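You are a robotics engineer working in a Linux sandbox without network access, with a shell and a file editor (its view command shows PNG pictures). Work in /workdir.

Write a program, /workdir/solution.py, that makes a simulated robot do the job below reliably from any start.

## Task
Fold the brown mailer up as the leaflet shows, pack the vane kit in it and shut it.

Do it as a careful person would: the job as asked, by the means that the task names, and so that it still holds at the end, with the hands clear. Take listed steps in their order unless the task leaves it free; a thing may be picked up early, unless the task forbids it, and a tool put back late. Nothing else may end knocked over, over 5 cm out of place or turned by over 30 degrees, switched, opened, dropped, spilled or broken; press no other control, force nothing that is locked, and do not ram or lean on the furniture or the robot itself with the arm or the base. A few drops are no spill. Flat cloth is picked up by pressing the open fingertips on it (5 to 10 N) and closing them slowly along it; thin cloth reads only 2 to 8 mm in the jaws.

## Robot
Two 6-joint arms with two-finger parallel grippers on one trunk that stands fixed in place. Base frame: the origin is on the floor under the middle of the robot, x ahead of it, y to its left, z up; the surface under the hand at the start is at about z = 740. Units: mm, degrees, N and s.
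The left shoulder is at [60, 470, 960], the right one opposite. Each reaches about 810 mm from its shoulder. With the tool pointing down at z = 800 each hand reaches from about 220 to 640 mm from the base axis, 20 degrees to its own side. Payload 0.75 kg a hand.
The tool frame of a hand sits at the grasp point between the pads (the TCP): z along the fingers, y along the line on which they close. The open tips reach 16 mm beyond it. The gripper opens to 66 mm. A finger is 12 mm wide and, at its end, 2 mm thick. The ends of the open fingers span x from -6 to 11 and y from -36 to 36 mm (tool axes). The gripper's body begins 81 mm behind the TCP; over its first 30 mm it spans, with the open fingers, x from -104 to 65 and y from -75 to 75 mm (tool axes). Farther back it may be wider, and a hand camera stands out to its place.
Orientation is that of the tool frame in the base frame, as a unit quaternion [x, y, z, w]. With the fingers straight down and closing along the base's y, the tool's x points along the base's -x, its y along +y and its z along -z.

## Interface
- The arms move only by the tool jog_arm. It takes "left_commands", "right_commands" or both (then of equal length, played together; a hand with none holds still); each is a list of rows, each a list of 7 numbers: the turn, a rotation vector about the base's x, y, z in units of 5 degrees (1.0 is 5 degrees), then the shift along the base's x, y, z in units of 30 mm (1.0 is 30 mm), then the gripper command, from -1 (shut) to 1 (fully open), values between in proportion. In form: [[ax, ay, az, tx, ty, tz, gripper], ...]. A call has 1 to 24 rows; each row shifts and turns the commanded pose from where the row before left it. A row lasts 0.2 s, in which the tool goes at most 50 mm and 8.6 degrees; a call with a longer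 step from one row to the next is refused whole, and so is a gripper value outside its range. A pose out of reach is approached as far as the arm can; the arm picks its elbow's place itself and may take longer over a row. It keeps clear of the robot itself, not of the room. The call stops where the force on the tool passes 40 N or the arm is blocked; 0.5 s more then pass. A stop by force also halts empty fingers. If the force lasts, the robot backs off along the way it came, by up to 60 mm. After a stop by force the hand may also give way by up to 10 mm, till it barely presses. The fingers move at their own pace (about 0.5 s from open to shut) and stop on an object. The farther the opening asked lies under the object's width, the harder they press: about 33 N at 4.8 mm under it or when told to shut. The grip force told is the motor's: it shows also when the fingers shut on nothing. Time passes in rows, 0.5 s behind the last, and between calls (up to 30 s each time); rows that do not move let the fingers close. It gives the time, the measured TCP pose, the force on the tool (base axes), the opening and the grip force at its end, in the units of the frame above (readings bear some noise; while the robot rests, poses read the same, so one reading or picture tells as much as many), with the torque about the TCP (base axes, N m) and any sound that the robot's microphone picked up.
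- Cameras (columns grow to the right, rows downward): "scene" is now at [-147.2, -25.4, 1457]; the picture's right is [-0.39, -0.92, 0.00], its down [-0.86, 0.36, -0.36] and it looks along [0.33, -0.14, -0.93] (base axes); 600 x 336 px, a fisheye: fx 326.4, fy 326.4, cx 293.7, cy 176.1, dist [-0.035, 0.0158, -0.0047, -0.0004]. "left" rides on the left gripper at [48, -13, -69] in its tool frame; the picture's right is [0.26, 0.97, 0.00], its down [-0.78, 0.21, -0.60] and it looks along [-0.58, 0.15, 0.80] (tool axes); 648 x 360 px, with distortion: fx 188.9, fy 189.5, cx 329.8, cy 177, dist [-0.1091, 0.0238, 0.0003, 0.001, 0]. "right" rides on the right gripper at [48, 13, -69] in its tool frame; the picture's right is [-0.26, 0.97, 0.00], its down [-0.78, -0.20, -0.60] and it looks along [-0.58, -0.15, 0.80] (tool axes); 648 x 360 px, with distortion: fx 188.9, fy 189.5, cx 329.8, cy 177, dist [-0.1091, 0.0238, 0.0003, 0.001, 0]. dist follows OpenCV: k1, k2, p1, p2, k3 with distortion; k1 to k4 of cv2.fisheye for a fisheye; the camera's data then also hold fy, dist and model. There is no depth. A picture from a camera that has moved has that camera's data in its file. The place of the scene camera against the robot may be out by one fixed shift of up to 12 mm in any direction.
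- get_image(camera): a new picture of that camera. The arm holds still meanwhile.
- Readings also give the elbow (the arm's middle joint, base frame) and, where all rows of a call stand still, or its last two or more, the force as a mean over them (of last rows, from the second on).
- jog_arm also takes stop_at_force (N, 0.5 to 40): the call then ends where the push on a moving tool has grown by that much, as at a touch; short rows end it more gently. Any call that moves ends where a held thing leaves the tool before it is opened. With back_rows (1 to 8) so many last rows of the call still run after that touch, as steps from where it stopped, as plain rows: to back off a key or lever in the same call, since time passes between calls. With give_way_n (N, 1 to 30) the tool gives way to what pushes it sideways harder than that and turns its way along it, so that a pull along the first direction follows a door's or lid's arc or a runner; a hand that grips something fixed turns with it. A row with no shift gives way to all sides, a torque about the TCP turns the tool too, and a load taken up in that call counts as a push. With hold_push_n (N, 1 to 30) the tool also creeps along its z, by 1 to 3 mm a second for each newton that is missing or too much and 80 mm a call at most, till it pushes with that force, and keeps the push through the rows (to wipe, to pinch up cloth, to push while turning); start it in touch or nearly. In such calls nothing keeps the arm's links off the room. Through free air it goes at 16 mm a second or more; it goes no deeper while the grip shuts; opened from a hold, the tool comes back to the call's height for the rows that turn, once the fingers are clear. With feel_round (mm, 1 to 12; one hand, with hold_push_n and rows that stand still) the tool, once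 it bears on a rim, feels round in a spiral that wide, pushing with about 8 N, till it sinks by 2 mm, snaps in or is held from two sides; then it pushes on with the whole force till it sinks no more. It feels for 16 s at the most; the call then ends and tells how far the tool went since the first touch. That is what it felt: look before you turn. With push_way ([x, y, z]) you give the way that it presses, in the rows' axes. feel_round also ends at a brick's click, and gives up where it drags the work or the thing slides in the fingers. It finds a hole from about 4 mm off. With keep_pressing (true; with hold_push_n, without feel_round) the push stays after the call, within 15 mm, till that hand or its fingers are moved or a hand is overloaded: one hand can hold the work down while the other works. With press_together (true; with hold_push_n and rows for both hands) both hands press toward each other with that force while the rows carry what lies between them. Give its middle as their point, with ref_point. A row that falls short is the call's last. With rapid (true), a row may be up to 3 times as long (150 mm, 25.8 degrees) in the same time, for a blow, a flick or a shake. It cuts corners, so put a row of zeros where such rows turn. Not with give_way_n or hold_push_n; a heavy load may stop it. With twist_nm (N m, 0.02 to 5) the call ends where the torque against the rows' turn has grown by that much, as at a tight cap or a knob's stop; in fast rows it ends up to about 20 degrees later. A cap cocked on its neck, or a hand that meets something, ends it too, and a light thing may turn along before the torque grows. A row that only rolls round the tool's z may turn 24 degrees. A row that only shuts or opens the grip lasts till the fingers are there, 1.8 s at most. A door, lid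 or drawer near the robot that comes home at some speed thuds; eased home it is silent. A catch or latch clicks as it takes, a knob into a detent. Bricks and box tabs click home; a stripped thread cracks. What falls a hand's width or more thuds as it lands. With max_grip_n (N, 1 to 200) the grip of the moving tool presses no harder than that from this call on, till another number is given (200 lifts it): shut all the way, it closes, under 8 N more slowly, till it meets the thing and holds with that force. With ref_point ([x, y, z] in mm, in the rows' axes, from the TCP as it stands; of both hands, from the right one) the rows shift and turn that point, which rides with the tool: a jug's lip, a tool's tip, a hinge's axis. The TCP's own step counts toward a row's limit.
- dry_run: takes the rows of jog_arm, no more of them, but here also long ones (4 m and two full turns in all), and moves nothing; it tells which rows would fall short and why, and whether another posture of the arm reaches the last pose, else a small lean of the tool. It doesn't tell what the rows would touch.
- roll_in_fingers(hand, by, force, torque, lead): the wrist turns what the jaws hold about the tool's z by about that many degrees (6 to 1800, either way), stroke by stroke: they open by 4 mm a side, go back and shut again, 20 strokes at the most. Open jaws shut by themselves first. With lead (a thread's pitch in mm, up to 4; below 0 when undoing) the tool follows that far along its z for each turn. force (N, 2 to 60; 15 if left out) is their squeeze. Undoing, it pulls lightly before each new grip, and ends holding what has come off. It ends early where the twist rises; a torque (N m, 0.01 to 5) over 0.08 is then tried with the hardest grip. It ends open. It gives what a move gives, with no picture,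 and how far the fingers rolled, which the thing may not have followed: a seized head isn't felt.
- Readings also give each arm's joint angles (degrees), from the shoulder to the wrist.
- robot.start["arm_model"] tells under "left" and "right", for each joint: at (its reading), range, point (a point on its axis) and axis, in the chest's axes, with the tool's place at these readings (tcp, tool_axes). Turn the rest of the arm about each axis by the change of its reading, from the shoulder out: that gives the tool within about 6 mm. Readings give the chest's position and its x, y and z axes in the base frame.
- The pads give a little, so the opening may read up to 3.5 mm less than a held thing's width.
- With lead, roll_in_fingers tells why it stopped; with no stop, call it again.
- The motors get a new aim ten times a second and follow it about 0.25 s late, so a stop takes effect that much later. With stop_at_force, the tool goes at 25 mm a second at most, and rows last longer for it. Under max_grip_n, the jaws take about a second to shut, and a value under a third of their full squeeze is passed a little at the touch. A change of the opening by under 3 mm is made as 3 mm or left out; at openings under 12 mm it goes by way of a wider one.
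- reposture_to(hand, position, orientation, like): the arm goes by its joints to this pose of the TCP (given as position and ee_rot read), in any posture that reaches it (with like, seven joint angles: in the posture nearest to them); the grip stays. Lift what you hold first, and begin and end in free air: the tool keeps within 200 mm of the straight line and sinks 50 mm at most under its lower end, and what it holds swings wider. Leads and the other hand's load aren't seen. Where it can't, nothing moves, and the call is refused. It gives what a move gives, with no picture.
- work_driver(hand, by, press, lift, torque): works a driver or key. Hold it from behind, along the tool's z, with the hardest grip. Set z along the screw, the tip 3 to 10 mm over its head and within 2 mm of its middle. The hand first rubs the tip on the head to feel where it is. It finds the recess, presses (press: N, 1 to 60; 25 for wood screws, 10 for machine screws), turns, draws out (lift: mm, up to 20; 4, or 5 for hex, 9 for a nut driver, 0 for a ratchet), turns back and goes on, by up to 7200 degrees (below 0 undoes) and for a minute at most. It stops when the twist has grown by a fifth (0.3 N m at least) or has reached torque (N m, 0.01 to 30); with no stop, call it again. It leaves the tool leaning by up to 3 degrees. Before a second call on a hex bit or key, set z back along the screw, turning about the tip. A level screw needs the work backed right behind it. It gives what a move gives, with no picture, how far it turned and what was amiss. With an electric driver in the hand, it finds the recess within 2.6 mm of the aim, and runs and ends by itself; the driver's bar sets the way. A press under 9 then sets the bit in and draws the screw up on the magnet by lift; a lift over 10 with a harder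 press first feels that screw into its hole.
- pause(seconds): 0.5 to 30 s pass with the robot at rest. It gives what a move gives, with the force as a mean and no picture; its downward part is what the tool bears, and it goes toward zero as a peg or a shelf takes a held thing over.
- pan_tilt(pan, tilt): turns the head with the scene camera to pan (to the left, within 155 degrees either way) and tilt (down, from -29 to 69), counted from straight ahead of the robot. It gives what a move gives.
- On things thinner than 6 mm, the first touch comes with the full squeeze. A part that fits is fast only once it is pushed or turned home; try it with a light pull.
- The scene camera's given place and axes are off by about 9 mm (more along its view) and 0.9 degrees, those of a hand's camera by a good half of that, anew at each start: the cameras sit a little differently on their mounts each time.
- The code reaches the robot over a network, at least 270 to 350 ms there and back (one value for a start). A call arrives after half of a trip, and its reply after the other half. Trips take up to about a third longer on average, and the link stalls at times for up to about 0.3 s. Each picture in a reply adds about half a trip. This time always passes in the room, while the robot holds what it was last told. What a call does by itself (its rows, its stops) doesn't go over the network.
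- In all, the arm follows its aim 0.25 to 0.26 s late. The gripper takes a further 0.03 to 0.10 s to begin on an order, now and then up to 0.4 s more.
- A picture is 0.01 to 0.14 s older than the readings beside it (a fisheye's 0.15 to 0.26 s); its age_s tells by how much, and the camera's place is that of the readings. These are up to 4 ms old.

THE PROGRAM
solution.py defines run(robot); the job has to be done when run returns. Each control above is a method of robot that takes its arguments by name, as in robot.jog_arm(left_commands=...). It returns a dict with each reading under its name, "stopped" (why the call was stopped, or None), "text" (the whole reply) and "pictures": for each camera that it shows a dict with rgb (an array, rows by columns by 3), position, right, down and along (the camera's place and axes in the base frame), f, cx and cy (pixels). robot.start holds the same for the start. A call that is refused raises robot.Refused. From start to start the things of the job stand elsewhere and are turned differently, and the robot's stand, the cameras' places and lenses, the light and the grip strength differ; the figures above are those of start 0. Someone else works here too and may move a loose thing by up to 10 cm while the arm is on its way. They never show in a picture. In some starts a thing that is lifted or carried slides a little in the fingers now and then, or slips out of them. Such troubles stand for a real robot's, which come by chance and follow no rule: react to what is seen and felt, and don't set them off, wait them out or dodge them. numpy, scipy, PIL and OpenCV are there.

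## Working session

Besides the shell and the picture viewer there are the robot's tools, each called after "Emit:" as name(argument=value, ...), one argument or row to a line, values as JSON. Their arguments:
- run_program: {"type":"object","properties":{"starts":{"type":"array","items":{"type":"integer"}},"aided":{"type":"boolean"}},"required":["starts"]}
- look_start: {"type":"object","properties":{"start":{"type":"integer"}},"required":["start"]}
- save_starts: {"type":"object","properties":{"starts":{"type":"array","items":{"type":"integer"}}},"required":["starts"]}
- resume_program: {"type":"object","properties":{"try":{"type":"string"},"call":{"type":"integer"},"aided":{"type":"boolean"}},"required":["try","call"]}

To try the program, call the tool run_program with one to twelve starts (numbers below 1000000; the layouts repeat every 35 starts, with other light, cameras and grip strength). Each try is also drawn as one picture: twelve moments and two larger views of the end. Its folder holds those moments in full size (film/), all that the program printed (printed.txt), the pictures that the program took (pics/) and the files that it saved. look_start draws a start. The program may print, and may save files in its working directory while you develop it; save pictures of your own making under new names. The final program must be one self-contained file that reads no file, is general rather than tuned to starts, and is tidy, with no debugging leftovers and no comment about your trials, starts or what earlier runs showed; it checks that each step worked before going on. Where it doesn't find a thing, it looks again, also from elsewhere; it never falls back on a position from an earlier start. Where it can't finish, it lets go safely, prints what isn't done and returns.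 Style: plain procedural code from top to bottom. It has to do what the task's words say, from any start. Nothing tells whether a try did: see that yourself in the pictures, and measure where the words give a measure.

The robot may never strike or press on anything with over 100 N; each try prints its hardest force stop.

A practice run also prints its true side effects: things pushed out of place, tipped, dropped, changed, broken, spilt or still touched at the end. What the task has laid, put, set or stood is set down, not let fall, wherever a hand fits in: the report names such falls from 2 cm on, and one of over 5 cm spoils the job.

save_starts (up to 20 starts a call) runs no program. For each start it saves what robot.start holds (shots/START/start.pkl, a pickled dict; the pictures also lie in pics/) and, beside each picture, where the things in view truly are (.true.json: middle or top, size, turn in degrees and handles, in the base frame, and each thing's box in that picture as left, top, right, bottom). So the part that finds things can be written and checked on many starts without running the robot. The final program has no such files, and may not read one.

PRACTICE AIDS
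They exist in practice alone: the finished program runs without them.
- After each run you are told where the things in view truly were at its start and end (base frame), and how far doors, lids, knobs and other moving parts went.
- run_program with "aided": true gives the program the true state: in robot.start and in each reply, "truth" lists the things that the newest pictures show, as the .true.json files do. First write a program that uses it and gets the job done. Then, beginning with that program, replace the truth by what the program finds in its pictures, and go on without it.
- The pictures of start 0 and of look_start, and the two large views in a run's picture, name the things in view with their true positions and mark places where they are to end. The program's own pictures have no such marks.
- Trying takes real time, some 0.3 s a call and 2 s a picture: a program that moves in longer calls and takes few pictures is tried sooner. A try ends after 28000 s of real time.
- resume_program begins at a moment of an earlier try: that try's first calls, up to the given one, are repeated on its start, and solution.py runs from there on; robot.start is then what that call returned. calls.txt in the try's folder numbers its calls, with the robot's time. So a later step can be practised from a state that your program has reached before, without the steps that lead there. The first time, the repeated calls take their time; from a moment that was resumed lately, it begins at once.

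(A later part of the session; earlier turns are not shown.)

Emit:
run_program(
  starts=[81,82,83,84,85,87,88,89,90,91,92,108],
)

```text
start 81: the program ran to its end; ended at 1046 s after 506 calls; force stops 0; side effects: none; picture: runs/085_start81/film.png
truly, at the start (base frame, mm): brown mailer middle [389.0, 185.0, 741.0], turned -20.0 degrees; vane kit middle [535.0, -137.0, 753.0], turned -100.0 degrees; brown mailer inside top [391.0, 189.0, 743.0], turned -20.0 degrees; brown mailer left outer wall middle [281.0, 225.0, 741.0], turned to -0.0 degrees (shut 90.0, open 0.0); brown mailer left back ear middle [315.0, 295.0, 741.0], turned to 0.0 degrees (shut 90.0, open 0.0); brown mailer back wall middle [417.0, 259.0, 741.0], turned to -0.0 degrees (shut 90.0, open 0.0); brown mailer left wall top middle [253.0, 236.0, 741.0], turned to 0.0 degrees (shut 90.0, open 0.0); brown mailer left inner wall middle [226.0, 246.0, 741.0], turned to 0.0 degrees (shut 90.0, open 0.0); brown mailer left front ear middle [261.0, 150.0, 741.0], turned to -0.0 degrees (shut 90.0, open 0.0); brown mailer front wall middle [362.0, 111.0, 741.0], turned to 0.0 degrees (shut 90.0, open 0.0); brown mailer left lid wing middle [354.0, 366.0, 741.0], turned to 0.0 degrees (shut 90.0, open 0.0); brown mailer lid middle [444.0, 332.0, 741.0], turned to -0.0 degrees (shut 90.0, open 0.0); brown mailer right back ear middle [517.0, 220.0, 741.0], turned to 0.0 degrees (shut 90.0, open 0.0); brown mailer right outer wall middle [497.0, 145.0, 741.0], turned to -0.0 degrees (shut 90.0, open 0.0); brown mailer right lid wing middle [534.0, 299.0, 741.0], turned to 0.0 degrees (shut 90.0, open 0.0); brown mailer right front ear middle [463.0, 75.0, 741.0], turned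 to -0.0 degrees (shut 90.0, open 0.0)
truly, at the end (base frame, mm): brown mailer middle [382.0, 5.0, 741.0], turned -89.0 degrees; vane kit middle [384.0, 5.0, 756.0], turned -98.0 degrees; brown mailer left wall top middle [380.0, 90.0, 795.0], turned to 85.4 degrees (shut 90.0, open 0.0); brown mailer right wall top middle [384.0, -80.0, 795.0], turned to 87.3 degrees (shut 90.0, open 0.0); brown mailer left outer wall middle [380.0, 94.0, 768.0], turned to 89.5 degrees (shut 90.0, open 0.0); brown mailer right front ear middle [354.0, -81.0, 767.0], turned to 89.4 degrees (shut 90.0, open 0.0); brown mailer right outer wall middle [384.0, -83.0, 768.0], turned to 89.5 degrees (shut 90.0, open 0.0); brown mailer left lid wing middle [381.0, 82.0, 773.0], turned to 91.0 degrees (shut 90.0, open 0.0); brown mailer right inner wall middle [384.0, -76.0, 769.0], turned to 91.9 degrees (shut 90.0, open 0.0); brown mailer right lid wing middle [384.0, -71.0, 773.0], turned to 91.2 degrees (shut 90.0, open 0.0); brown mailer right back ear middle [413.0, -79.0, 766.0], turned to 89.5 degrees (shut 90.0, open 0.0); brown mailer lid middle [383.0, 5.0, 792.0], turned to 91.4 degrees (shut 90.0, open 0.0); brown mailer front wall middle [329.0, 4.0, 768.0], turned to 89.3 degrees (shut 90.0, open 0.0); brown mailer tuck flap middle [332.0, 4.0, 767.0], turned to 88.0 degrees (shut 90.0, open 0.0); brown mailer back wall middle [434.0, 6.0, 768.0], turned to 91.2 degrees (shut 90.0, open 0.0)
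truly, parts that move: brown mailer left outer wall turns from 90 (shut) to 0 (open) degrees: -0 at the start, -0.1 to 90.5 on the way, 89.5 at the end; brown mailer left back ear turns from 90 (shut) to 0 (open) degrees: 0 at the start, -20.8 to 172 on the way, 90.2 at the end; brown mailer back wall turns from 90 (shut) to 0 (open) degrees: -0 at the start, -0.1 to 144 on the way, 91.2 at the end; brown mailer left wall top turns from 90 (shut) to 0 (open) degrees: 0 at the start, -0.3 to 92.5 on the way, 85.4 at the end; brown mailer left inner wall turns from 90 (shut) to 0 (open) degrees: 0 at the start, 0 to 110.9 on the way, 93.8 at the end; brown mailer left front ear turns from 90 (shut) to 0 (open) degrees: -0 at the start, -24.3 to 172 on the way, 89.5 at the end; brown mailer front wall turns from 90 (shut) to 0 (open) degrees: 0 at the start, 0 to 146.7 on the way, 89.3 at the end; brown mailer left lid wing turns from 90 (shut) to 0 (open) degrees: 0 at the start, 0 to 172 on the way, 91 at the end
The mailer is folded, packed and shut.

start 82: the program ran to its end; ended at 972 s after 472 calls; force stops 0; side effects: none; picture: runs/085_start82/film.png
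truly, at the start (base frame, mm): brown mailer middle [386.0, 85.0, 741.0], turned -106.0 degrees; vane kit middle [492.0, -220.0, 753.0], turned -145.0 degrees; brown mailer inside top [390.0, 84.0, 743.0], turned -106.0 degrees; brown mailer right inner wall middle [338.0, -82.0, 741.0], turned to 0.0 degrees (shut 90.0, open 0.0); brown mailer right wall top middle [346.0, -54.0, 741.0], turned to 0.0 degrees (shut 90.0, open 0.0); brown mailer right outer wall middle [354.0, -26.0, 741.0], turned to -0.0 degrees (shut 90.0, open 0.0); brown mailer right back ear middle [431.0, -40.0, 741.0], turned to 0.0 degrees (shut 90.0, open 0.0); brown mailer front wall middle [311.0, 107.0, 741.0], turned to 0.0 degrees (shut 90.0, open 0.0); brown mailer right front ear middle [282.0, 3.0, 741.0], turned to -0.0 degrees (shut 90.0, open 0.0); brown mailer left front ear middle [342.0, 210.0, 741.0], turned to -0.0 degrees (shut 90.0, open 0.0); brown mailer left outer wall middle [418.0, 195.0, 741.0], turned to -0.0 degrees (shut 90.0, open 0.0); brown mailer right lid wing middle [510.0, -51.0, 741.0], turned to 0.0 degrees (shut 90.0, open 0.0); brown mailer left wall top middle [427.0, 224.0, 741.0], turned to 0.0 degrees (shut 90.0, open 0.0); brown mailer back wall middle [462.0, 63.0, 741.0], turned to -0.0 degrees (shut 90.0, open 0.0); brown mailer left inner wall middle [435.0, 252.0, 741.0], turned to 0.0 degrees (shut 90.0, open 0.0); brown mailer left back ear middle [491.0, 167.0, 741.0], turned to 0.0 degrees (shut 90.0, open 0.0)
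truly, at the end (base frame, mm): brown mailer middle [371.0, 4.0, 741.0], turned -89.0 degrees; vane kit middle [374.0, 6.0, 756.0], turned -96.0 degrees; brown mailer right wall top middle [374.0, -81.0, 795.0], turned to 86.6 degrees (shut 90.0, open 0.0); brown mailer left wall top middle [369.0, 89.0, 795.0], turned to 86.3 degrees (shut 90.0, open 0.0); brown mailer right outer wall middle [374.0, -85.0, 768.0], turned to 89.5 degrees (shut 90.0, open 0.0); brown mailer right front ear middle [344.0, -82.0, 767.0], turned to 89.4 degrees (shut 90.0, open 0.0); brown mailer left outer wall middle [369.0, 92.0, 768.0], turned to 89.5 degrees (shut 90.0, open 0.0); brown mailer right inner wall middle [374.0, -78.0, 769.0], turned to 92.6 degrees (shut 90.0, open 0.0); brown mailer right lid wing middle [374.0, -73.0, 773.0], turned to 91.1 degrees (shut 90.0, open 0.0); brown mailer left lid wing middle [370.0, 79.0, 773.0], turned to 94.9 degrees (shut 90.0, open 0.0); brown mailer right back ear middle [403.0, -81.0, 766.0], turned to 89.5 degrees (shut 90.0, open 0.0); brown mailer lid middle [372.0, 4.0, 792.0], turned to 91.4 degrees (shut 90.0, open 0.0); brown mailer front wall middle [319.0, 2.0, 768.0], turned to 89.3 degrees (shut 90.0, open 0.0); brown mailer tuck flap middle [322.0, 3.0, 767.0], turned to 88.1 degrees (shut 90.0, open 0.0); brown mailer back wall middle [423.0, 5.0, 768.0], turned to 91.2 degrees (shut 90.0, open 0.0)
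truly, parts that move: brown mailer right inner wall turns from 90 (shut) to 0 (open) degrees: 0 at the start, 0 to 108.4 on the way, 92.6 at the end; brown mailer right wall top turns from 90 (shut) to 0 (open) degrees: 0 at the start, 0 to 99.3 on the way, 86.6 at the end; brown mailer right outer wall turns from 90 (shut) to 0 (open) degrees: -0 at the start, -0 to 90.5 on the way, 89.5 at the end; brown mailer right back ear turns from 90 (shut) to 0 (open) degrees: 0 at the start, -24.6 to 172 on the way, 89.5 at the end; brown mailer front wall turns from 90 (shut) to 0 (open) degrees: 0 at the start, 0 to 149 on the way, 89.3 at the end; brown mailer right front ear turns from 90 (shut) to 0 (open) degrees: -0 at the start, -30.2 to 172 on the way, 89.4 at the end; brown mailer left front ear turns from 90 (shut) to 0 (open) degrees: -0 at the start, -30.2 to 172 on the way, 89.4 at the end; brown mailer left outer wall turns from 90 (shut) to 0 (open) degrees: -0 at the start, -0.1 to 90.5 on the way, 89.5 at the end
The mailer is folded, packed and shut.

start 83: the program ran to its end; ended at 1043 s after 499 calls; force stops 0; side effects: none; picture: runs/085_start83/film.png
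truly, at the start (base frame, mm): brown mailer middle [274.0, 233.0, 741.0], turned -73.0 degrees; vane kit middle [347.0, -29.0, 753.0], turned -75.0 degrees; brown mailer inside top [278.0, 234.0, 743.0], turned -73.0 degrees; brown mailer right inner wall middle [325.0, 66.0, 741.0], turned to 0.0 degrees (shut 90.0, open 0.0); brown mailer right wall top middle [317.0, 94.0, 741.0], turned to 0.0 degrees (shut 90.0, open 0.0); brown mailer right front ear middle [232.0, 107.0, 741.0], turned to -0.0 degrees (shut 90.0, open 0.0); brown mailer right outer wall middle [308.0, 123.0, 741.0], turned to -0.0 degrees (shut 90.0, open 0.0); brown mailer right back ear middle [380.0, 153.0, 741.0], turned to 0.0 degrees (shut 90.0, open 0.0); brown mailer left back ear middle [317.0, 359.0, 741.0], turned to 0.0 degrees (shut 90.0, open 0.0); brown mailer left lid wing middle [397.0, 371.0, 741.0], turned to 0.0 degrees (shut 90.0, open 0.0); brown mailer left wall top middle [232.0, 372.0, 741.0], turned to 0.0 degrees (shut 90.0, open 0.0); brown mailer left inner wall middle [224.0, 400.0, 741.0], turned to 0.0 degrees (shut 90.0, open 0.0); brown mailer left outer wall middle [241.0, 343.0, 741.0], turned to -0.0 degrees (shut 90.0, open 0.0); brown mailer front wall middle [199.0, 210.0, 741.0], turned to 0.0 degrees (shut 90.0, open 0.0); brown mailer back wall middle [350.0, 256.0, 741.0], turned to -0.0 degrees (shut 90.0, open 0.0); brown mailer right lid wing middle [453.0, 187.0, 741.0], turned to 0.0 degrees (shut 90.0, open 0.0)
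truly, at the end (base frame, mm): brown mailer middle [377.0, -2.0, 741.0], turned -104.0 degrees; vane kit middle [385.0, -3.0, 756.0], turned -107.0 degrees; brown mailer right wall top middle [356.0, -84.0, 795.0], turned to 85.9 degrees (shut 90.0, open 0.0); brown mailer left wall top middle [399.0, 81.0, 795.0], turned to 85.7 degrees (shut 90.0, open 0.0); brown mailer right outer wall middle [356.0, -87.0, 768.0], turned to 89.5 degrees (shut 90.0, open 0.0); brown mailer right inner wall middle [357.0, -80.0, 769.0], turned to 93.3 degrees (shut 90.0, open 0.0); brown mailer right front ear middle [327.0, -77.0, 767.0], turned to 89.4 degrees (shut 90.0, open 0.0); brown mailer left outer wall middle [399.0, 84.0, 768.0], turned to 89.5 degrees (shut 90.0, open 0.0); brown mailer left lid wing middle [397.0, 72.0, 773.0], turned to 91.6 degrees (shut 90.0, open 0.0); brown mailer lid middle [378.0, -2.0, 792.0], turned to 91.4 degrees (shut 90.0, open 0.0); brown mailer front wall middle [326.0, 12.0, 768.0], turned to 89.2 degrees (shut 90.0, open 0.0); brown mailer tuck flap middle [329.0, 11.0, 767.0], turned to 88.1 degrees (shut 90.0, open 0.0); brown mailer back wall middle [428.0, -14.0, 768.0], turned to 91.2 degrees (shut 90.0, open 0.0)
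truly, parts that move: brown mailer right inner wall turns from 90 (shut) to 0 (open) degrees: 0 at the start, 0 to 109.2 on the way, 93.3 at the end; brown mailer right wall top turns from 90 (shut) to 0 (open) degrees: 0 at the start, 0 to 99.3 on the way, 85.9 at the end; brown mailer right front ear turns from 90 (shut) to 0 (open) degrees: -0 at the start, -44.5 to 172 on the way, 89.4 at the end; brown mailer right outer wall turns from 90 (shut) to 0 (open) degrees: -0 at the start, -0 to 90.5 on the way, 89.5 at the end; brown mailer right back ear turns from 90 (shut) to 0 (open) degrees: 0 at the start, -29.5 to 172 on the way, 89.5 at the end; brown mailer left back ear turns from 90 (shut) to 0 (open) degrees: 0 at the start, -32 to 172 on the way, 89.6 at the end; brown mailer left lid wing turns from 90 (shut) to 0 (open) degrees: 0 at the start, 0 to 172 on the way, 91.6 at the end; brown mailer left wall top turns from 90 (shut) to 0 (open) degrees: 0 at the start, -0.2 to 98.3 on the way, 85.7 at the end
The mailer is folded, packed and shut.

start 84: the program ran to its end; ended at 1097 s after 522 calls; force stops 0; side effects: none; picture: runs/085_start84/film.png
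truly, at the start (base frame, mm): brown mailer middle [335.0, 173.0, 741.0], turned -30.0 degrees; vane kit middle [448.0, -97.0, 753.0], turned 135.0 degrees; brown mailer inside top [337.0, 177.0, 743.0], turned -30.0 degrees; brown mailer lid middle [413.0, 309.0, 741.0], turned to -0.0 degrees (shut 90.0, open 0.0); brown mailer back wall middle [374.0, 242.0, 741.0], turned to -0.0 degrees (shut 90.0, open 0.0); brown mailer left lid wing middle [330.0, 357.0, 741.0], turned to 0.0 degrees (shut 90.0, open 0.0); brown mailer left back ear middle [280.0, 294.0, 741.0], turned to 0.0 degrees (shut 90.0, open 0.0); brown mailer tuck flap middle [450.0, 373.0, 741.0], turned to -0.0 degrees (shut 90.0, open 0.0); brown mailer right lid wing middle [497.0, 262.0, 741.0], turned to 0.0 degrees (shut 90.0, open 0.0); brown mailer left outer wall middle [235.0, 231.0, 741.0], turned to -0.0 degrees (shut 90.0, open 0.0); brown mailer right back ear middle [467.0, 187.0, 741.0], turned to 0.0 degrees (shut 90.0, open 0.0); brown mailer right front ear middle [390.0, 52.0, 741.0], turned to -0.0 degrees (shut 90.0, open 0.0); brown mailer left wall top middle [209.0, 245.0, 741.0], turned to 0.0 degrees (shut 90.0, open 0.0); brown mailer front wall middle [296.0, 105.0, 741.0], turned to 0.0 degrees (shut 90.0, open 0.0); brown mailer left inner wall middle [184.0, 260.0, 741.0], turned to 0.0 degrees (shut 90.0, open 0.0); brown mailer right outer wall middle [435.0, 116.0, 741.0], turned to -0.0 degrees (shut 90.0, open 0.0)
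truly, at the end (base frame, mm): brown mailer middle [390.0, 2.0, 741.0], turned -90.0 degrees; vane kit middle [393.0, -2.0, 756.0], turned 86.0 degrees; brown mailer left wall top middle [391.0, 87.0, 795.0], turned to 85.5 degrees (shut 90.0, open 0.0); brown mailer right wall top middle [390.0, -83.0, 795.0], turned to 87.3 degrees (shut 90.0, open 0.0); brown mailer left outer wall middle [391.0, 91.0, 768.0], turned to 89.5 degrees (shut 90.0, open 0.0); brown mailer right front ear middle [360.0, -83.0, 767.0], turned to 89.4 degrees (shut 90.0, open 0.0); brown mailer left lid wing middle [391.0, 79.0, 773.0], turned to 91.2 degrees (shut 90.0, open 0.0); brown mailer right inner wall middle [390.0, -79.0, 769.0], turned to 91.9 degrees (shut 90.0, open 0.0); brown mailer right lid wing middle [391.0, -74.0, 773.0], turned to 91.5 degrees (shut 90.0, open 0.0); brown mailer right back ear middle [419.0, -83.0, 766.0], turned to 89.5 degrees (shut 90.0, open 0.0); brown mailer lid middle [391.0, 2.0, 792.0], turned to 91.3 degrees (shut 90.0, open 0.0); brown mailer front wall middle [338.0, 2.0, 768.0], turned to 89.2 degrees (shut 90.0, open 0.0); brown mailer tuck flap middle [341.0, 2.0, 767.0], turned to 88.2 degrees (shut 90.0, open 0.0); brown mailer back wall middle [442.0, 2.0, 768.0], turned to 91.3 degrees (shut 90.0, open 0.0)
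truly, parts that move: brown mailer lid turns from 90 (shut) to 0 (open) degrees: -0 at the start, -41.6 to 91.3 on the way, 91.3 at the end; brown mailer back wall turns from 90 (shut) to 0 (open) degrees: -0 at the start, -0.1 to 143.9 on the way, 91.3 at the end; brown mailer left lid wing turns from 90 (shut) to 0 (open) degrees: 0 at the start, 0 to 172 on the way, 91.2 at the end; brown mailer left back ear turns from 90 (shut) to 0 (open) degrees: 0 at the start, -20.8 to 172 on the way, 90 at the end; brown mailer tuck flap turns from 90 (shut) to 0 (open) degrees: -0 at the start, -0 to 126.5 on the way, 88.2 at the end; brown mailer right lid wing turns from 90 (shut) to 0 (open) degrees: 0 at the start, -11.8 to 172 on the way, 91.5 at the end; brown mailer left outer wall turns from 90 (shut) to 0 (open) degrees: -0 at the start, -0.1 to 90.5 on the way, 89.5 at the end; brown mailer right back ear turns from 90 (shut) to 0 (open) degrees: 0 at the start, -19.4 to 172 on the way, 89.5 at the end
The mailer is folded, packed and shut.

start 85: the program ran to its end; ended at 1027 s after 485 calls; force stops 0; side effects: none; picture: runs/085_start85/film.png
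truly, at the start (base frame, mm): brown mailer middle [292.0, 192.0, 741.0], turned -104.0 degrees; vane kit middle [414.0, -82.0, 753.0], turned -98.0 degrees; brown mailer inside top [296.0, 191.0, 743.0], turned -104.0 degrees; brown mailer right back ear middle [342.0, 69.0, 741.0], turned to 0.0 degrees (shut 90.0, open 0.0); brown mailer right lid wing middle [422.0, 62.0, 741.0], turned to 0.0 degrees (shut 90.0, open 0.0); brown mailer right inner wall middle [251.0, 23.0, 741.0], turned to 0.0 degrees (shut 90.0, open 0.0); brown mailer right wall top middle [258.0, 51.0, 741.0], turned to 0.0 degrees (shut 90.0, open 0.0); brown mailer right outer wall middle [265.0, 81.0, 741.0], turned to -0.0 degrees (shut 90.0, open 0.0); brown mailer back wall middle [369.0, 174.0, 741.0], turned to -0.0 degrees (shut 90.0, open 0.0); brown mailer lid middle [444.0, 155.0, 741.0], turned to -0.0 degrees (shut 90.0, open 0.0); brown mailer left inner wall middle [333.0, 362.0, 741.0], turned to 0.0 degrees (shut 90.0, open 0.0); brown mailer left wall top middle [326.0, 333.0, 741.0], turned to 0.0 degrees (shut 90.0, open 0.0); brown mailer left back ear middle [393.0, 279.0, 741.0], turned to 0.0 degrees (shut 90.0, open 0.0); brown mailer tuck flap middle [516.0, 138.0, 741.0], turned to -0.0 degrees (shut 90.0, open 0.0); brown mailer left outer wall middle [319.0, 304.0, 741.0], turned to -0.0 degrees (shut 90.0, open 0.0); brown mailer left lid wing middle [467.0, 249.0, 741.0], turned to 0.0 degrees (shut 90.0, open 0.0)
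truly, at the end (base frame, mm): brown mailer middle [378.0, -3.0, 741.0], turned -98.0 degrees; vane kit middle [386.0, -3.0, 756.0], turned -99.0 degrees; brown mailer right wall top middle [367.0, -88.0, 795.0], turned to 86.1 degrees (shut 90.0, open 0.0); brown mailer left wall top middle [389.0, 81.0, 795.0], turned to 85.5 degrees (shut 90.0, open 0.0); brown mailer right outer wall middle [366.0, -91.0, 768.0], turned to 89.5 degrees (shut 90.0, open 0.0); brown mailer right front ear middle [337.0, -83.0, 767.0], turned to 89.4 degrees (shut 90.0, open 0.0); brown mailer right inner wall middle [367.0, -84.0, 769.0], turned to 93.1 degrees (shut 90.0, open 0.0); brown mailer left outer wall middle [390.0, 85.0, 768.0], turned to 89.5 degrees (shut 90.0, open 0.0); brown mailer left lid wing middle [389.0, 73.0, 773.0], turned to 91.4 degrees (shut 90.0, open 0.0); brown mailer lid middle [378.0, -3.0, 792.0], turned to 91.3 degrees (shut 90.0, open 0.0); brown mailer front wall middle [326.0, 4.0, 768.0], turned to 89.2 degrees (shut 90.0, open 0.0); brown mailer tuck flap middle [329.0, 4.0, 767.0], turned to 88.2 degrees (shut 90.0, open 0.0); brown mailer back wall middle [430.0, -10.0, 768.0], turned to 91.2 degrees (shut 90.0, open 0.0); leaflet middle [723.0, 197.0, 873.0], turned -96.0 degrees
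truly, parts that move: brown mailer right back ear turns from 90 (shut) to 0 (open) degrees: 0 at the start, -21.4 to 172 on the way, 89.5 at the end; brown mailer right lid wing turns from 90 (shut) to 0 (open) degrees: 0 at the start, -12.8 to 172 on the way, 91.4 at the end; brown mailer right inner wall turns from 90 (shut) to 0 (open) degrees: 0 at the start, 0 to 110.6 on the way, 93.1 at the end; brown mailer right wall top turns from 90 (shut) to 0 (open) degrees: 0 at the start, 0 to 99.3 on the way, 86.1 at the end; brown mailer right outer wall turns from 90 (shut) to 0 (open) degrees: -0 at the start, -0 to 90.4 on the way, 89.5 at the end; brown mailer back wall turns from 90 (shut) to 0 (open) degrees: -0 at the start, -0 to 145.6 on the way, 91.2 at the end; brown mailer lid turns from 90 (shut) to 0 (open) degrees: -0 at the start, -41.3 to 91.4 on the way, 91.3 at the end; brown mailer left inner wall turns from 90 (shut) to 0 (open) degrees: 0 at the start, 0 to 110.7 on the way, 93.7 at the end
The mailer is folded, packed and shut.

start 87: the program ran to its end; ended at 1088 s after 519 calls; force stops 0; side effects: none; picture: runs/085_start87/film.png
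truly, at the start (base frame, mm): brown mailer middle [389.0, 182.0, 741.0], turned -6.0 degrees; vane kit middle [281.0, -64.0, 753.0], turned -124.0 degrees; brown mailer inside top [389.0, 186.0, 743.0], turned -6.0 degrees; brown mailer front wall middle [381.0, 103.0, 741.0], turned to 0.0 degrees (shut 90.0, open 0.0); brown mailer left front ear middle [274.0, 115.0, 741.0], turned to -0.0 degrees (shut 90.0, open 0.0); brown mailer right front ear middle [488.0, 93.0, 741.0], turned to -0.0 degrees (shut 90.0, open 0.0); brown mailer back wall middle [397.0, 260.0, 741.0], turned to -0.0 degrees (shut 90.0, open 0.0); brown mailer lid middle [405.0, 337.0, 741.0], turned to -0.0 degrees (shut 90.0, open 0.0); brown mailer left outer wall middle [275.0, 193.0, 741.0], turned to -0.0 degrees (shut 90.0, open 0.0); brown mailer right lid wing middle [501.0, 328.0, 741.0], turned to 0.0 degrees (shut 90.0, open 0.0); brown mailer left lid wing middle [309.0, 348.0, 741.0], turned to 0.0 degrees (shut 90.0, open 0.0); brown mailer right back ear middle [504.0, 248.0, 741.0], turned to 0.0 degrees (shut 90.0, open 0.0); brown mailer tuck flap middle [412.0, 411.0, 741.0], turned to -0.0 degrees (shut 90.0, open 0.0); brown mailer left back ear middle [290.0, 270.0, 741.0], turned to 0.0 degrees (shut 90.0, open 0.0); brown mailer left wall top middle [245.0, 196.0, 741.0], turned to 0.0 degrees (shut 90.0, open 0.0); brown mailer right outer wall middle [503.0, 170.0, 741.0], turned to -0.0 degrees (shut 90.0, open 0.0)
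truly, at the end (base frame, mm): brown mailer right wall top middle [419.0, -143.0, 795.0], turned to 86.5 degrees (shut 90.0, open 0.0); brown mailer right outer wall middle [419.0, -146.0, 768.0], turned to 89.5 degrees (shut 90.0, open 0.0); brown mailer right inner wall middle [419.0, -139.0, 769.0], turned to 92.7 degrees (shut 90.0, open 0.0); brown mailer lid middle [421.0, -58.0, 792.0], turned to 91.5 degrees (shut 90.0, open 0.0); brown mailer front wall middle [368.0, -57.0, 768.0], turned to 89.3 degrees (shut 90.0, open 0.0); brown mailer left wall top middle [422.0, 28.0, 795.0], turned to 87.2 degrees (shut 90.0, open 0.0); brown mailer back wall middle [473.0, -59.0, 768.0], turned to 91.2 degrees (shut 90.0, open 0.0); brown mailer left outer wall middle [422.0, 31.0, 768.0], turned to 89.5 degrees (shut 90.0, open 0.0); brown mailer left inner wall middle [422.0, 24.0, 769.0], turned to 92.0 degrees (shut 90.0, open 0.0); brown mailer left lid wing middle [423.0, 19.0, 773.0], turned to 92.0 degrees (shut 90.0, open 0.0)
truly, parts that move: brown mailer front wall turns from 90 (shut) to 0 (open) degrees: 0 at the start, 0 to 150.7 on the way, 89.3 at the end; brown mailer left front ear turns from 90 (shut) to 0 (open) degrees: -0 at the start, -37.3 to 172 on the way, 89.4 at the end; brown mailer right front ear turns from 90 (shut) to 0 (open) degrees: -0 at the start, -41.7 to 172 on the way, 89.4 at the end; brown mailer back wall turns from 90 (shut) to 0 (open) degrees: -0 at the start, -0.1 to 147.3 on the way, 91.2 at the end; brown mailer lid turns from 90 (shut) to 0 (open) degrees: -0 at the start, -40.7 to 91.5 on the way, 91.5 at the end; brown mailer left outer wall turns from 90 (shut) to 0 (open) degrees: -0 at the start, -0.1 to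 90.5 on the way, 89.5 at the end; brown mailer right lid wing turns from 90 (shut) to 0 (open) degrees: 0 at the start, -11.2 to 172 on the way, 91.1 at the end; brown mailer left lid wing turns from 90 (shut) to 0 (open) degrees: 0 at the start, 0 to 172 on the way, 92 at the end
Stopped: something is in the way of the left hand. Not done: shutting the lid.

start 88: the program ran to its end; ended at 999 s after 478 calls; force stops 0; side effects: none; picture: runs/085_start88/film.png
truly, at the start (base frame, mm): brown mailer middle [258.0, 177.0, 741.0], turned -127.0 degrees; vane kit middle [347.0, -116.0, 753.0], turned 18.0 degrees; brown mailer inside top [261.0, 175.0, 743.0], turned -127.0 degrees; brown mailer left inner wall middle [362.0, 316.0, 741.0], turned to 0.0 degrees (shut 90.0, open 0.0); brown mailer left wall top middle [345.0, 293.0, 741.0], turned to 0.0 degrees (shut 90.0, open 0.0); brown mailer left outer wall middle [327.0, 269.0, 741.0], turned to -0.0 degrees (shut 90.0, open 0.0); brown mailer left back ear middle [385.0, 217.0, 741.0], turned to 0.0 degrees (shut 90.0, open 0.0); brown mailer left front ear middle [261.0, 310.0, 741.0], turned to -0.0 degrees (shut 90.0, open 0.0); brown mailer right lid wing middle [326.0, 6.0, 741.0], turned to 0.0 degrees (shut 90.0, open 0.0); brown mailer right back ear middle [256.0, 44.0, 741.0], turned to 0.0 degrees (shut 90.0, open 0.0); brown mailer left lid wing middle [441.0, 160.0, 741.0], turned to 0.0 degrees (shut 90.0, open 0.0); leaflet middle [653.0, 187.0, 873.0], turned -88.0 degrees; brown mailer right outer wall middle [189.0, 85.0, 741.0], turned to -0.0 degrees (shut 90.0, open 0.0); brown mailer lid middle [383.0, 83.0, 741.0], turned to -0.0 degrees (shut 90.0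, open 0.0); brown mailer right wall top middle [171.0, 61.0, 741.0], turned to 0.0 degrees (shut 90.0, open 0.0); brown mailer back wall middle [321.0, 130.0, 741.0], turned to -0.0 degrees (shut 90.0, open 0.0)
truly, at the end (base frame, mm): brown mailer middle [374.0, -5.0, 741.0], turned -98.0 degrees; vane kit middle [375.0, -11.0, 756.0], turned -97.0 degrees; brown mailer right wall top middle [363.0, -89.0, 795.0], turned to 85.7 degrees (shut 90.0, open 0.0); brown mailer left wall top middle [386.0, 79.0, 795.0], turned to 86.2 degrees (shut 90.0, open 0.0); brown mailer right outer wall middle [362.0, -93.0, 768.0], turned to 89.5 degrees (shut 90.0, open 0.0); brown mailer right front ear middle [333.0, -85.0, 767.0], turned to 89.4 degrees (shut 90.0, open 0.0); brown mailer right inner wall middle [363.0, -86.0, 769.0], turned to 93.5 degrees (shut 90.0, open 0.0); brown mailer left outer wall middle [387.0, 83.0, 768.0], turned to 89.5 degrees (shut 90.0, open 0.0); brown mailer left lid wing middle [386.0, 71.0, 773.0], turned to 89.7 degrees (shut 90.0, open 0.0); brown mailer lid middle [375.0, -5.0, 792.0], turned to 91.3 degrees (shut 90.0, open 0.0); brown mailer front wall middle [322.0, 2.0, 768.0], turned to 89.1 degrees (shut 90.0, open 0.0); brown mailer tuck flap middle [325.0, 2.0, 767.0], turned to 88.2 degrees (shut 90.0, open 0.0); leaflet middle [653.0, 187.0, 873.0], turned -88.0 degrees
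truly, parts that move: brown mailer left inner wall turns from 90 (shut) to 0 (open) degrees: 0 at the start, 0 to 109.4 on the way, 93 at the end; brown mailer left wall top turns from 90 (shut) to 0 (open) degrees: 0 at the start, -0.2 to 97.5 on the way, 86.2 at the end; brown mailer left outer wall turns from 90 (shut) to 0 (open) degrees: -0 at the start, -0.1 to 90.5 on the way, 89.5 at the end; brown mailer left back ear turns from 90 (shut) to 0 (open) degrees: 0 at the start, -25.4 to 172 on the way, 90 at the end; brown mailer left front ear turns from 90 (shut) to 0 (open) degrees: -0 at the start, -30.6 to 172 on the way, 89.4 at the end; brown mailer right lid wing turns from 90 (shut) to 0 (open) degrees: 0 at the start, -10.4 to 172 on the way, 90.9 at the end; brown mailer right back ear turns from 90 (shut) to 0 (open) degrees: 0 at the start, -24.5 to 172 on the way, 89.5 at the end; brown mailer left lid wing turns from 90 (shut) to 0 (open) degrees: 0 at the start, 0 to 172 on the way, 89.7 at the end
The mailer is folded, packed and shut.

start 89: the program ran to its end; ended at 1009 s after 473 calls; force stops 0; side effects: none; picture: runs/085_start89/film.png
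truly, at the start (base frame, mm): brown mailer middle [346.0, 269.0, 741.0], turned -40.0 degrees; vane kit middle [415.0, -43.0, 753.0], turned 64.0 degrees; brown mailer inside top [348.0, 272.0, 743.0], turned -40.0 degrees; brown mailer right front ear middle [378.0, 140.0, 741.0], turned to -0.0 degrees (shut 90.0, open 0.0); brown mailer front wall middle [295.0, 209.0, 741.0], turned to 0.0 degrees (shut 90.0, open 0.0); brown mailer right outer wall middle [433.0, 194.0, 741.0], turned to -0.0 degrees (shut 90.0, open 0.0); brown mailer right wall top middle [456.0, 175.0, 741.0], turned to 0.0 degrees (shut 90.0, open 0.0); brown mailer right inner wall middle [479.0, 156.0, 741.0], turned to 0.0 degrees (shut 90.0, open 0.0); brown mailer left front ear middle [213.0, 279.0, 741.0], turned to -0.0 degrees (shut 90.0, open 0.0); brown mailer left back ear middle [314.0, 398.0, 741.0], turned to 0.0 degrees (shut 90.0, open 0.0); brown mailer left wall top middle [235.0, 362.0, 741.0], turned to 0.0 degrees (shut 90.0, open 0.0); brown mailer left outer wall middle [258.0, 343.0, 741.0], turned to -0.0 degrees (shut 90.0, open 0.0); brown mailer left inner wall middle [213.0, 381.0, 741.0], turned to 0.0 degrees (shut 90.0, open 0.0); brown mailer left lid wing middle [374.0, 451.0, 741.0], turned to 0.0 degrees (shut 90.0, open 0.0); brown mailer right back ear middle [478.0, 258.0, 741.0], turned to 0.0 degrees (shut 90.0, open 0.0); brown mailer back wall middle [397.0, 329.0, 741.0], turned to -0.0 degrees (shut 90.0, open 0.0)
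truly, at the end (base frame, mm): vane kit middle [379.0, 0.0, 756.0], turned 81.0 degrees; brown mailer right wall top middle [382.0, -87.0, 795.0], turned to 86.6 degrees (shut 90.0, open 0.0); brown mailer left wall top middle [379.0, 84.0, 795.0], turned to 86.0 degrees (shut 90.0, open 0.0); brown mailer right front ear middle [352.0, -87.0, 767.0], turned to 89.4 degrees (shut 90.0, open 0.0); brown mailer right outer wall middle [382.0, -90.0, 768.0], turned to 89.5 degrees (shut 90.0, open 0.0); brown mailer left outer wall middle [379.0, 87.0, 768.0], turned to 89.5 degrees (shut 90.0, open 0.0); brown mailer right inner wall middle [382.0, -83.0, 769.0], turned to 92.6 degrees (shut 90.0, open 0.0); brown mailer right lid wing middle [382.0, -78.0, 773.0], turned to 90.0 degrees (shut 90.0, open 0.0); brown mailer left lid wing middle [380.0, 75.0, 773.0], turned to 91.9 degrees (shut 90.0, open 0.0); brown mailer lid middle [381.0, -1.0, 792.0], turned to 91.4 degrees (shut 90.0, open 0.0); brown mailer front wall middle [328.0, -2.0, 768.0], turned to 89.3 degrees (shut 90.0, open 0.0); brown mailer tuck flap middle [331.0, -2.0, 767.0], turned to 88.1 degrees (shut 90.0, open 0.0); brown mailer back wall middle [432.0, 0.0, 768.0], turned to 91.2 degrees (shut 90.0, open 0.0)
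truly, parts that move: brown mailer right front ear turns from 90 (shut) to 0 (open) degrees: -0 at the start, -40.1 to 172 on the way, 89.4 at the end; brown mailer front wall turns from 90 (shut) to 0 (open) degrees: 0 at the start, 0 to 151.4 on the way, 89.3 at the end; brown mailer right outer wall turns from 90 (shut) to 0 (open) degrees: -0 at the start, -0 to 90.5 on the way, 89.5 at the end; brown mailer right wall top turns from 90 (shut) to 0 (open) degrees: 0 at the start, -0.3 to 99.4 on the way, 86.6 at the end; brown mailer right inner wall turns from 90 (shut) to 0 (open) degrees: 0 at the start, 0 to 109.4 on the way, 92.6 at the end; brown mailer left front ear turns from 90 (shut) to 0 (open) degrees: -0 at the start, -40.1 to 172 on the way, 89.8 at the end; brown mailer left back ear turns from 90 (shut) to 0 (open) degrees: 0 at the start, -28.4 to 172 on the way, 90 at the end; brown mailer left wall top turns from 90 (shut) to 0 (open) degrees: 0 at the start, -0.3 to 98.8 on the way, 86 at the end
The mailer is folded, packed and shut.

start 90: the program ran to its end; ended at 1039 s after 485 calls; force stops 0; side effects: none; picture: runs/085_start90/film.png
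truly, at the start (base frame, mm): brown mailer middle [398.0, 128.0, 741.0], turned -135.0 degrees; vane kit middle [356.0, -82.0, 753.0], turned -130.0 degrees; brown mailer inside top [401.0, 125.0, 743.0], turned -135.0 degrees; brown mailer right back ear middle [376.0, -3.0, 741.0], turned to 0.0 degrees (shut 90.0, open 0.0); brown mailer right lid wing middle [440.0, -51.0, 741.0], turned to 0.0 degrees (shut 90.0, open 0.0); brown mailer right inner wall middle [274.0, 6.0, 741.0], turned to 0.0 degrees (shut 90.0, open 0.0); brown mailer right wall top middle [295.0, 26.0, 741.0], turned to 0.0 degrees (shut 90.0, open 0.0); brown mailer right outer wall middle [316.0, 47.0, 741.0], turned to -0.0 degrees (shut 90.0, open 0.0); brown mailer left front ear middle [420.0, 259.0, 741.0], turned to -0.0 degrees (shut 90.0, open 0.0); brown mailer back wall middle [454.0, 72.0, 741.0], turned to -0.0 degrees (shut 90.0, open 0.0); brown mailer front wall middle [343.0, 184.0, 741.0], turned to 0.0 degrees (shut 90.0, open 0.0); brown mailer lid middle [508.0, 17.0, 741.0], turned to -0.0 degrees (shut 90.0, open 0.0); brown mailer left outer wall middle [480.0, 209.0, 741.0], turned to -0.0 degrees (shut 90.0, open 0.0); brown mailer right front ear middle [267.0, 108.0, 741.0], turned to -0.0 degrees (shut 90.0, open 0.0); brown mailer left wall top middle [501.0, 230.0, 741.0], turned to 0.0 degrees (shut 90.0, open 0.0); brown mailer left inner wall middle [522.0, 251.0, 741.0], turned to 0.0 degrees (shut 90.0, open 0.0)
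truly, at the end (base frame, mm): vane kit middle [389.0, -10.0, 756.0], turned -101.0 degrees; brown mailer right wall top middle [370.0, -92.0, 795.0], turned to 85.6 degrees (shut 90.0, open 0.0); brown mailer left wall top middle [402.0, 75.0, 795.0], turned to 86.7 degrees (shut 90.0, open 0.0); brown mailer right outer wall middle [369.0, -95.0, 768.0], turned to 89.5 degrees (shut 90.0, open 0.0); brown mailer right inner wall middle [370.0, -88.0, 769.0], turned to 93.6 degrees (shut 90.0, open 0.0); brown mailer right front ear middle [340.0, -86.0, 767.0], turned to 89.4 degrees (shut 90.0, open 0.0); brown mailer left outer wall middle [402.0, 79.0, 768.0], turned to 89.5 degrees (shut 90.0, open 0.0); brown mailer left lid wing middle [401.0, 67.0, 773.0], turned to 91.4 degrees (shut 90.0, open 0.0); brown mailer lid middle [386.0, -9.0, 792.0], turned to 91.4 degrees (shut 90.0, open 0.0); brown mailer front wall middle [334.0, 1.0, 768.0], turned to 89.2 degrees (shut 90.0, open 0.0); brown mailer tuck flap middle [337.0, 1.0, 767.0], turned to 88.1 degrees (shut 90.0, open 0.0)
truly, parts that move: brown mailer right back ear turns from 90 (shut) to 0 (open) degrees: 0 at the start, -22.9 to 172 on the way, 89.5 at the end; brown mailer right lid wing turns from 90 (shut) to 0 (open) degrees: 0 at the start, -12.8 to 172 on the way, 89.7 at the end; brown mailer right inner wall turns from 90 (shut) to 0 (open) degrees: 0 at the start, -0.1 to 110.3 on the way, 93.6 at the end; brown mailer right wall top turns from 90 (shut) to 0 (open) degrees: 0 at the start, -0.1 to 99.3 on the way, 85.6 at the end; brown mailer right outer wall turns from 90 (shut) to 0 (open) degrees: -0 at the start, -0 to 90.4 on the way, 89.5 at the end; brown mailer left front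 ear turns from 90 (shut) to 0 (open) degrees: -0 at the start, -31.3 to 172 on the way, 89.4 at the end; brown mailer back wall turns from 90 (shut) to 0 (open) degrees: -0 at the start, -0.1 to 145.8 on the way, 89.1 at the end; brown mailer front wall turns from 90 (shut) to 0 (open) degrees: 0 at the start, 0 to 149.3 on the way, 89.2 at the end
The mailer is folded, packed and shut.

start 91: the program ran to its end; ended at 954 s after 466 calls; force stops 0; side effects: none; picture: runs/085_start91/film.png
truly, at the start (base frame, mm): brown mailer middle [342.0, 123.0, 741.0], turned -51.0 degrees; vane kit middle [236.0, -52.0, 753.0], turned -120.0 degrees; brown mailer inside top [345.0, 126.0, 743.0], turned -51.0 degrees; brown mailer left lid wing middle [404.0, 297.0, 741.0], turned to 0.0 degrees (shut 90.0, open 0.0); brown mailer right front ear middle [350.0, -10.0, 741.0], turned to -0.0 degrees (shut 90.0, open 0.0); brown mailer right wall top middle [433.0, 10.0, 741.0], turned to 0.0 degrees (shut 90.0, open 0.0); brown mailer right outer wall middle [415.0, 34.0, 741.0], turned to -0.0 degrees (shut 90.0, open 0.0); brown mailer right inner wall middle [452.0, -12.0, 741.0], turned to 0.0 degrees (shut 90.0, open 0.0); brown mailer tuck flap middle [521.0, 268.0, 741.0], turned to -0.0 degrees (shut 90.0, open 0.0); brown mailer left back ear middle [335.0, 256.0, 741.0], turned to 0.0 degrees (shut 90.0, open 0.0); brown mailer lid middle [464.0, 222.0, 741.0], turned to -0.0 degrees (shut 90.0, open 0.0); brown mailer front wall middle [281.0, 73.0, 741.0], turned to 0.0 degrees (shut 90.0, open 0.0); brown mailer right back ear middle [470.0, 88.0, 741.0], turned to 0.0 degrees (shut 90.0, open 0.0); brown mailer back wall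 middle [404.0, 173.0, 741.0], turned to -0.0 degrees (shut 90.0, open 0.0); brown mailer left wall top middle [251.0, 236.0, 741.0], turned to 0.0 degrees (shut 90.0, open 0.0); brown mailer left inner wall middle [232.0, 258.0, 741.0], turned to 0.0 degrees (shut 90.0, open 0.0)
truly, at the end (base frame, mm): vane kit middle [383.0, -6.0, 756.0], turned -96.0 degrees; brown mailer left wall top middle [377.0, 79.0, 795.0], turned to 86.7 degrees (shut 90.0, open 0.0); brown mailer right wall top middle [382.0, -91.0, 795.0], turned to 86.6 degrees (shut 90.0, open 0.0); brown mailer left outer wall middle [377.0, 83.0, 768.0], turned to 89.5 degrees (shut 90.0, open 0.0); brown mailer right front ear middle [352.0, -92.0, 767.0], turned to 89.4 degrees (shut 90.0, open 0.0); brown mailer right outer wall middle [382.0, -94.0, 768.0], turned to 89.5 degrees (shut 90.0, open 0.0); brown mailer right inner wall middle [382.0, -87.0, 769.0], turned to 92.6 degrees (shut 90.0, open 0.0); brown mailer left lid wing middle [378.0, 71.0, 773.0], turned to 91.1 degrees (shut 90.0, open 0.0); brown mailer right lid wing middle [382.0, -82.0, 773.0], turned to 91.0 degrees (shut 90.0, open 0.0); brown mailer right back ear middle [411.0, -90.0, 766.0], turned to 89.5 degrees (shut 90.0, open 0.0); brown mailer lid middle [380.0, -6.0, 792.0], turned to 91.3 degrees (shut 90.0, open 0.0); brown mailer front wall middle [327.0, -7.0, 768.0], turned to 89.2 degrees (shut 90.0, open 0.0); brown mailer tuck flap middle [330.0, -7.0, 767.0], turned to 88.2 degrees (shut 90.0, open 0.0); brown mailer back wall middle [431.0, -4.0, 768.0], turned to 91.2 degrees (shut 90.0, open 0.0)
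truly, parts that move: brown mailer left lid wing turns from 90 (shut) to 0 (open) degrees: 0 at the start, -1.5 to 172 on the way, 91.1 at the end; brown mailer right front ear turns from 90 (shut) to 0 (open) degrees: -0 at the start, -34 to 172 on the way, 89.4 at the end; brown mailer right wall top turns from 90 (shut) to 0 (open) degrees: 0 at the start, -0.2 to 99.3 on the way, 86.6 at the end; brown mailer right outer wall turns from 90 (shut) to 0 (open) degrees: -0 at the start, -0 to 90.5 on the way, 89.5 at the end; brown mailer right inner wall turns from 90 (shut) to 0 (open) degrees: 0 at the start, 0 to 110.5 on the way, 92.6 at the end; brown mailer tuck flap turns from 90 (shut) to 0 (open) degrees: -0 at the start, -0 to 124 on the way, 88.2 at the end; brown mailer left back ear turns from 90 (shut) to 0 (open) degrees: 0 at the start, -24.3 to 172 on the way, 89.9 at the end; brown mailer lid turns from 90 (shut) to 0 (open) degrees: -0 at the start, -39.8 to 91.4 on the way, 91.3 at the end
The mailer is folded, packed and shut.

start 92: the program ran to its end; ended at 967 s after 450 calls; force stops 0; side effects: none; picture: runs/085_start92/film.png
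truly, at the start (base frame, mm): brown mailer middle [343.0, 30.0, 741.0], turned -55.0 degrees; vane kit middle [328.0, -270.0, 753.0], turned 95.0 degrees; brown mailer inside top [346.0, 32.0, 743.0], turned -55.0 degrees; brown mailer right front ear middle [342.0, -103.0, 741.0], turned to -0.0 degrees (shut 90.0, open 0.0); brown mailer right inner wall middle [444.0, -113.0, 741.0], turned to 0.0 degrees (shut 90.0, open 0.0); brown mailer right wall top middle [427.0, -89.0, 741.0], turned to 0.0 degrees (shut 90.0, open 0.0); brown mailer right outer wall middle [410.0, -64.0, 741.0], turned to -0.0 degrees (shut 90.0, open 0.0); brown mailer left outer wall middle [277.0, 124.0, 741.0], turned to -0.0 degrees (shut 90.0, open 0.0); brown mailer left front ear middle [218.0, 73.0, 741.0], turned to -0.0 degrees (shut 90.0, open 0.0); brown mailer left wall top middle [260.0, 148.0, 741.0], turned to 0.0 degrees (shut 90.0, open 0.0); brown mailer left inner wall middle [243.0, 172.0, 741.0], turned to 0.0 degrees (shut 90.0, open 0.0); brown mailer left back ear middle [344.0, 162.0, 741.0], turned to 0.0 degrees (shut 90.0, open 0.0); brown mailer front wall middle [279.0, -16.0, 741.0], turned to 0.0 degrees (shut 90.0, open 0.0); brown mailer back wall middle [408.0, 75.0, 741.0], turned to -0.0 degrees (shut 90.0, open 0.0); brown mailer right back ear middle [469.0, -13.0, 741.0], turned to 0.0 degrees (shut 90.0, open 0.0); brown mailer left lid wing middle [416.0, 199.0, 741.0], turned to 0.0 degrees (shut 90.0, open 0.0)
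truly, at the end (base frame, mm): brown mailer middle [380.0, -2.0, 741.0], turned -91.0 degrees; vane kit middle [381.0, -5.0, 756.0], turned 85.0 degrees; brown mailer left wall top middle [381.0, 84.0, 795.0], turned to 86.3 degrees (shut 90.0, open 0.0); brown mailer right wall top middle [378.0, -87.0, 795.0], turned to 86.2 degrees (shut 90.0, open 0.0); brown mailer left outer wall middle [382.0, 87.0, 768.0], turned to 89.5 degrees (shut 90.0, open 0.0); brown mailer right front ear middle [348.0, -86.0, 767.0], turned to 89.4 degrees (shut 90.0, open 0.0); brown mailer right outer wall middle [378.0, -90.0, 768.0], turned to 89.5 degrees (shut 90.0, open 0.0); brown mailer left lid wing middle [382.0, 75.0, 773.0], turned to 91.6 degrees (shut 90.0, open 0.0); brown mailer right inner wall middle [378.0, -83.0, 769.0], turned to 93.0 degrees (shut 90.0, open 0.0); brown mailer right lid wing middle [378.0, -78.0, 773.0], turned to 91.4 degrees (shut 90.0, open 0.0); brown mailer right back ear middle [407.0, -87.0, 766.0], turned to 89.5 degrees (shut 90.0, open 0.0); brown mailer lid middle [380.0, -2.0, 792.0], turned to 91.3 degrees (shut 90.0, open 0.0); brown mailer front wall middle [327.0, 0.0, 768.0], turned to 89.2 degrees (shut 90.0, open 0.0); brown mailer tuck flap middle [330.0, 0.0, 767.0], turned to 88.2 degrees (shut 90.0, open 0.0); brown mailer back wall middle [431.0, -3.0, 768.0], turned to 91.2 degrees (shut 90.0, open 0.0)
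truly, parts that move: brown mailer right front ear turns from 90 (shut) to 0 (open) degrees: -0 at the start, -40.8 to 172 on the way, 89.4 at the end; brown mailer right inner wall turns from 90 (shut) to 0 (open) degrees: 0 at the start, 0 to 107 on the way, 93 at the end; brown mailer right wall top turns from 90 (shut) to 0 (open) degrees: 0 at the start, -0.2 to 99.3 on the way, 86.2 at the end; brown mailer right outer wall turns from 90 (shut) to 0 (open) degrees: -0 at the start, -0 to 90.5 on the way, 89.5 at the end; brown mailer left outer wall turns from 90 (shut) to 0 (open) degrees: -0 at the start, -0.1 to 90.5 on the way, 89.5 at the end; brown mailer left front ear turns from 90 (shut) to 0 (open) degrees: -0 at the start, -40.8 to 172 on the way, 89.4 at the end; brown mailer left wall top turns from 90 (shut) to 0 (open) degrees: 0 at the start, -0.2 to 97.2 on the way, 86.3 at the end; brown mailer left inner wall turns from 90 (shut) to 0 (open) degrees: 0 at the start, 0 to 110.7 on the way, 92.9 at the end
The mailer is folded, packed and shut.

start 108: the program ran to its end; ended at 1052 s after 484 calls; force stops 0; side effects: none; picture: runs/085_start108/film.png
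truly, at the start (base frame, mm): brown mailer middle [278.0, -43.0, 741.0], turned 29.0 degrees; vane kit middle [269.0, -213.0, 753.0], turned -155.0 degrees; brown mailer inside top [276.0, -40.0, 743.0], turned 29.0 degrees; brown mailer back wall middle [240.0, 26.0, 741.0], turned to -0.0 degrees (shut 90.0, open 0.0); brown mailer right back ear middle [334.0, 77.0, 741.0], turned to 0.0 degrees (shut 90.0, open 0.0); brown mailer right outer wall middle [379.0, 13.0, 741.0], turned to -0.0 degrees (shut 90.0, open 0.0); brown mailer lid middle [202.0, 93.0, 741.0], turned to -0.0 degrees (shut 90.0, open 0.0); brown mailer right lid wing middle [285.0, 141.0, 741.0], turned to 0.0 degrees (shut 90.0, open 0.0); brown mailer right wall top middle [405.0, 27.0, 741.0], turned to 0.0 degrees (shut 90.0, open 0.0); brown mailer right inner wall middle [430.0, 42.0, 741.0], turned to 0.0 degrees (shut 90.0, open 0.0); brown mailer front wall middle [317.0, -112.0, 741.0], turned to 0.0 degrees (shut 90.0, open 0.0); brown mailer right front ear middle [410.0, -59.0, 741.0], turned to -0.0 degrees (shut 90.0, open 0.0); brown mailer left outer wall middle [178.0, -100.0, 741.0], turned to -0.0 degrees (shut 90.0, open 0.0); brown mailer tuck flap middle [166.0, 157.0, 741.0], turned to -0.0 degrees (shut 90.0, open 0.0); brown mailer left front ear middle [222.0, -164.0, 741.0], turned to -0.0 degrees (shut 90.0, open 0.0)
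truly, at the end (base frame, mm): brown mailer middle [369.0, -7.0, 741.0], turned -87.0 degrees; vane kit middle [372.0, -10.0, 756.0], turned 89.0 degrees; brown mailer right wall top middle [374.0, -92.0, 795.0], turned to 86.5 degrees (shut 90.0, open 0.0); brown mailer left wall top middle [365.0, 78.0, 795.0], turned to 86.4 degrees (shut 90.0, open 0.0); brown mailer right front ear middle [344.0, -93.0, 767.0], turned to 89.4 degrees (shut 90.0, open 0.0); brown mailer right outer wall middle [374.0, -95.0, 768.0], turned to 89.5 degrees (shut 90.0, open 0.0); brown mailer right inner wall middle [374.0, -88.0, 769.0], turned to 92.7 degrees (shut 90.0, open 0.0); brown mailer left outer wall middle [364.0, 82.0, 768.0], turned to 89.5 degrees (shut 90.0, open 0.0); brown mailer right lid wing middle [374.0, -83.0, 773.0], turned to 91.6 degrees (shut 90.0, open 0.0); brown mailer left inner wall middle [365.0, 74.0, 769.0], turned to 92.8 degrees (shut 90.0, open 0.0); brown mailer left lid wing middle [365.0, 70.0, 773.0], turned to 91.5 degrees (shut 90.0, open 0.0); brown mailer right back ear middle [403.0, -90.0, 766.0], turned to 89.5 degrees (shut 90.0, open 0.0); brown mailer lid middle [370.0, -7.0, 792.0], turned to 91.3 degrees (shut 90.0, open 0.0); brown mailer front wall middle [316.0, -10.0, 768.0], turned to 89.1 degrees (shut 90.0, open 0.0); brown mailer tuck flap middle [319.0, -10.0, 767.0], turned to 88.2 degrees (shut 90.0, open 0.0); brown mailer back wall middle [421.0, -4.0, 768.0], turned to 91.4 degrees (shut 90.0, open 0.0)
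truly, parts that move: brown mailer back wall turns from 90 (shut) to 0 (open) degrees: -0 at the start, -0.1 to 145.1 on the way, 91.4 at the end; brown mailer right back ear turns from 90 (shut) to 0 (open) degrees: 0 at the start, -23.2 to 172 on the way, 89.5 at the end; brown mailer right outer wall turns from 90 (shut) to 0 (open) degrees: -0 at the start, -0.1 to 90.5 on the way, 89.5 at the end; brown mailer lid turns from 90 (shut) to 0 (open) degrees: -0 at the start, -42 to 91.3 on the way, 91.3 at the end; brown mailer right lid wing turns from 90 (shut) to 0 (open) degrees: 0 at the start, -10.4 to 172 on the way, 91.6 at the end; brown mailer right wall top turns from 90 (shut) to 0 (open) degrees: 0 at the start, -0.3 to 98.4 on the way, 86.5 at the end; brown mailer right inner wall turns from 90 (shut) to 0 (open) degrees: 0 at the start, 0 to 111.1 on the way, 92.7 at the end; brown mailer front wall turns from 90 (shut) to 0 (open) degrees: 0 at the start, 0 to 148.4 on the way, 89.1 at the end
The mailer is folded, packed and shut.
```

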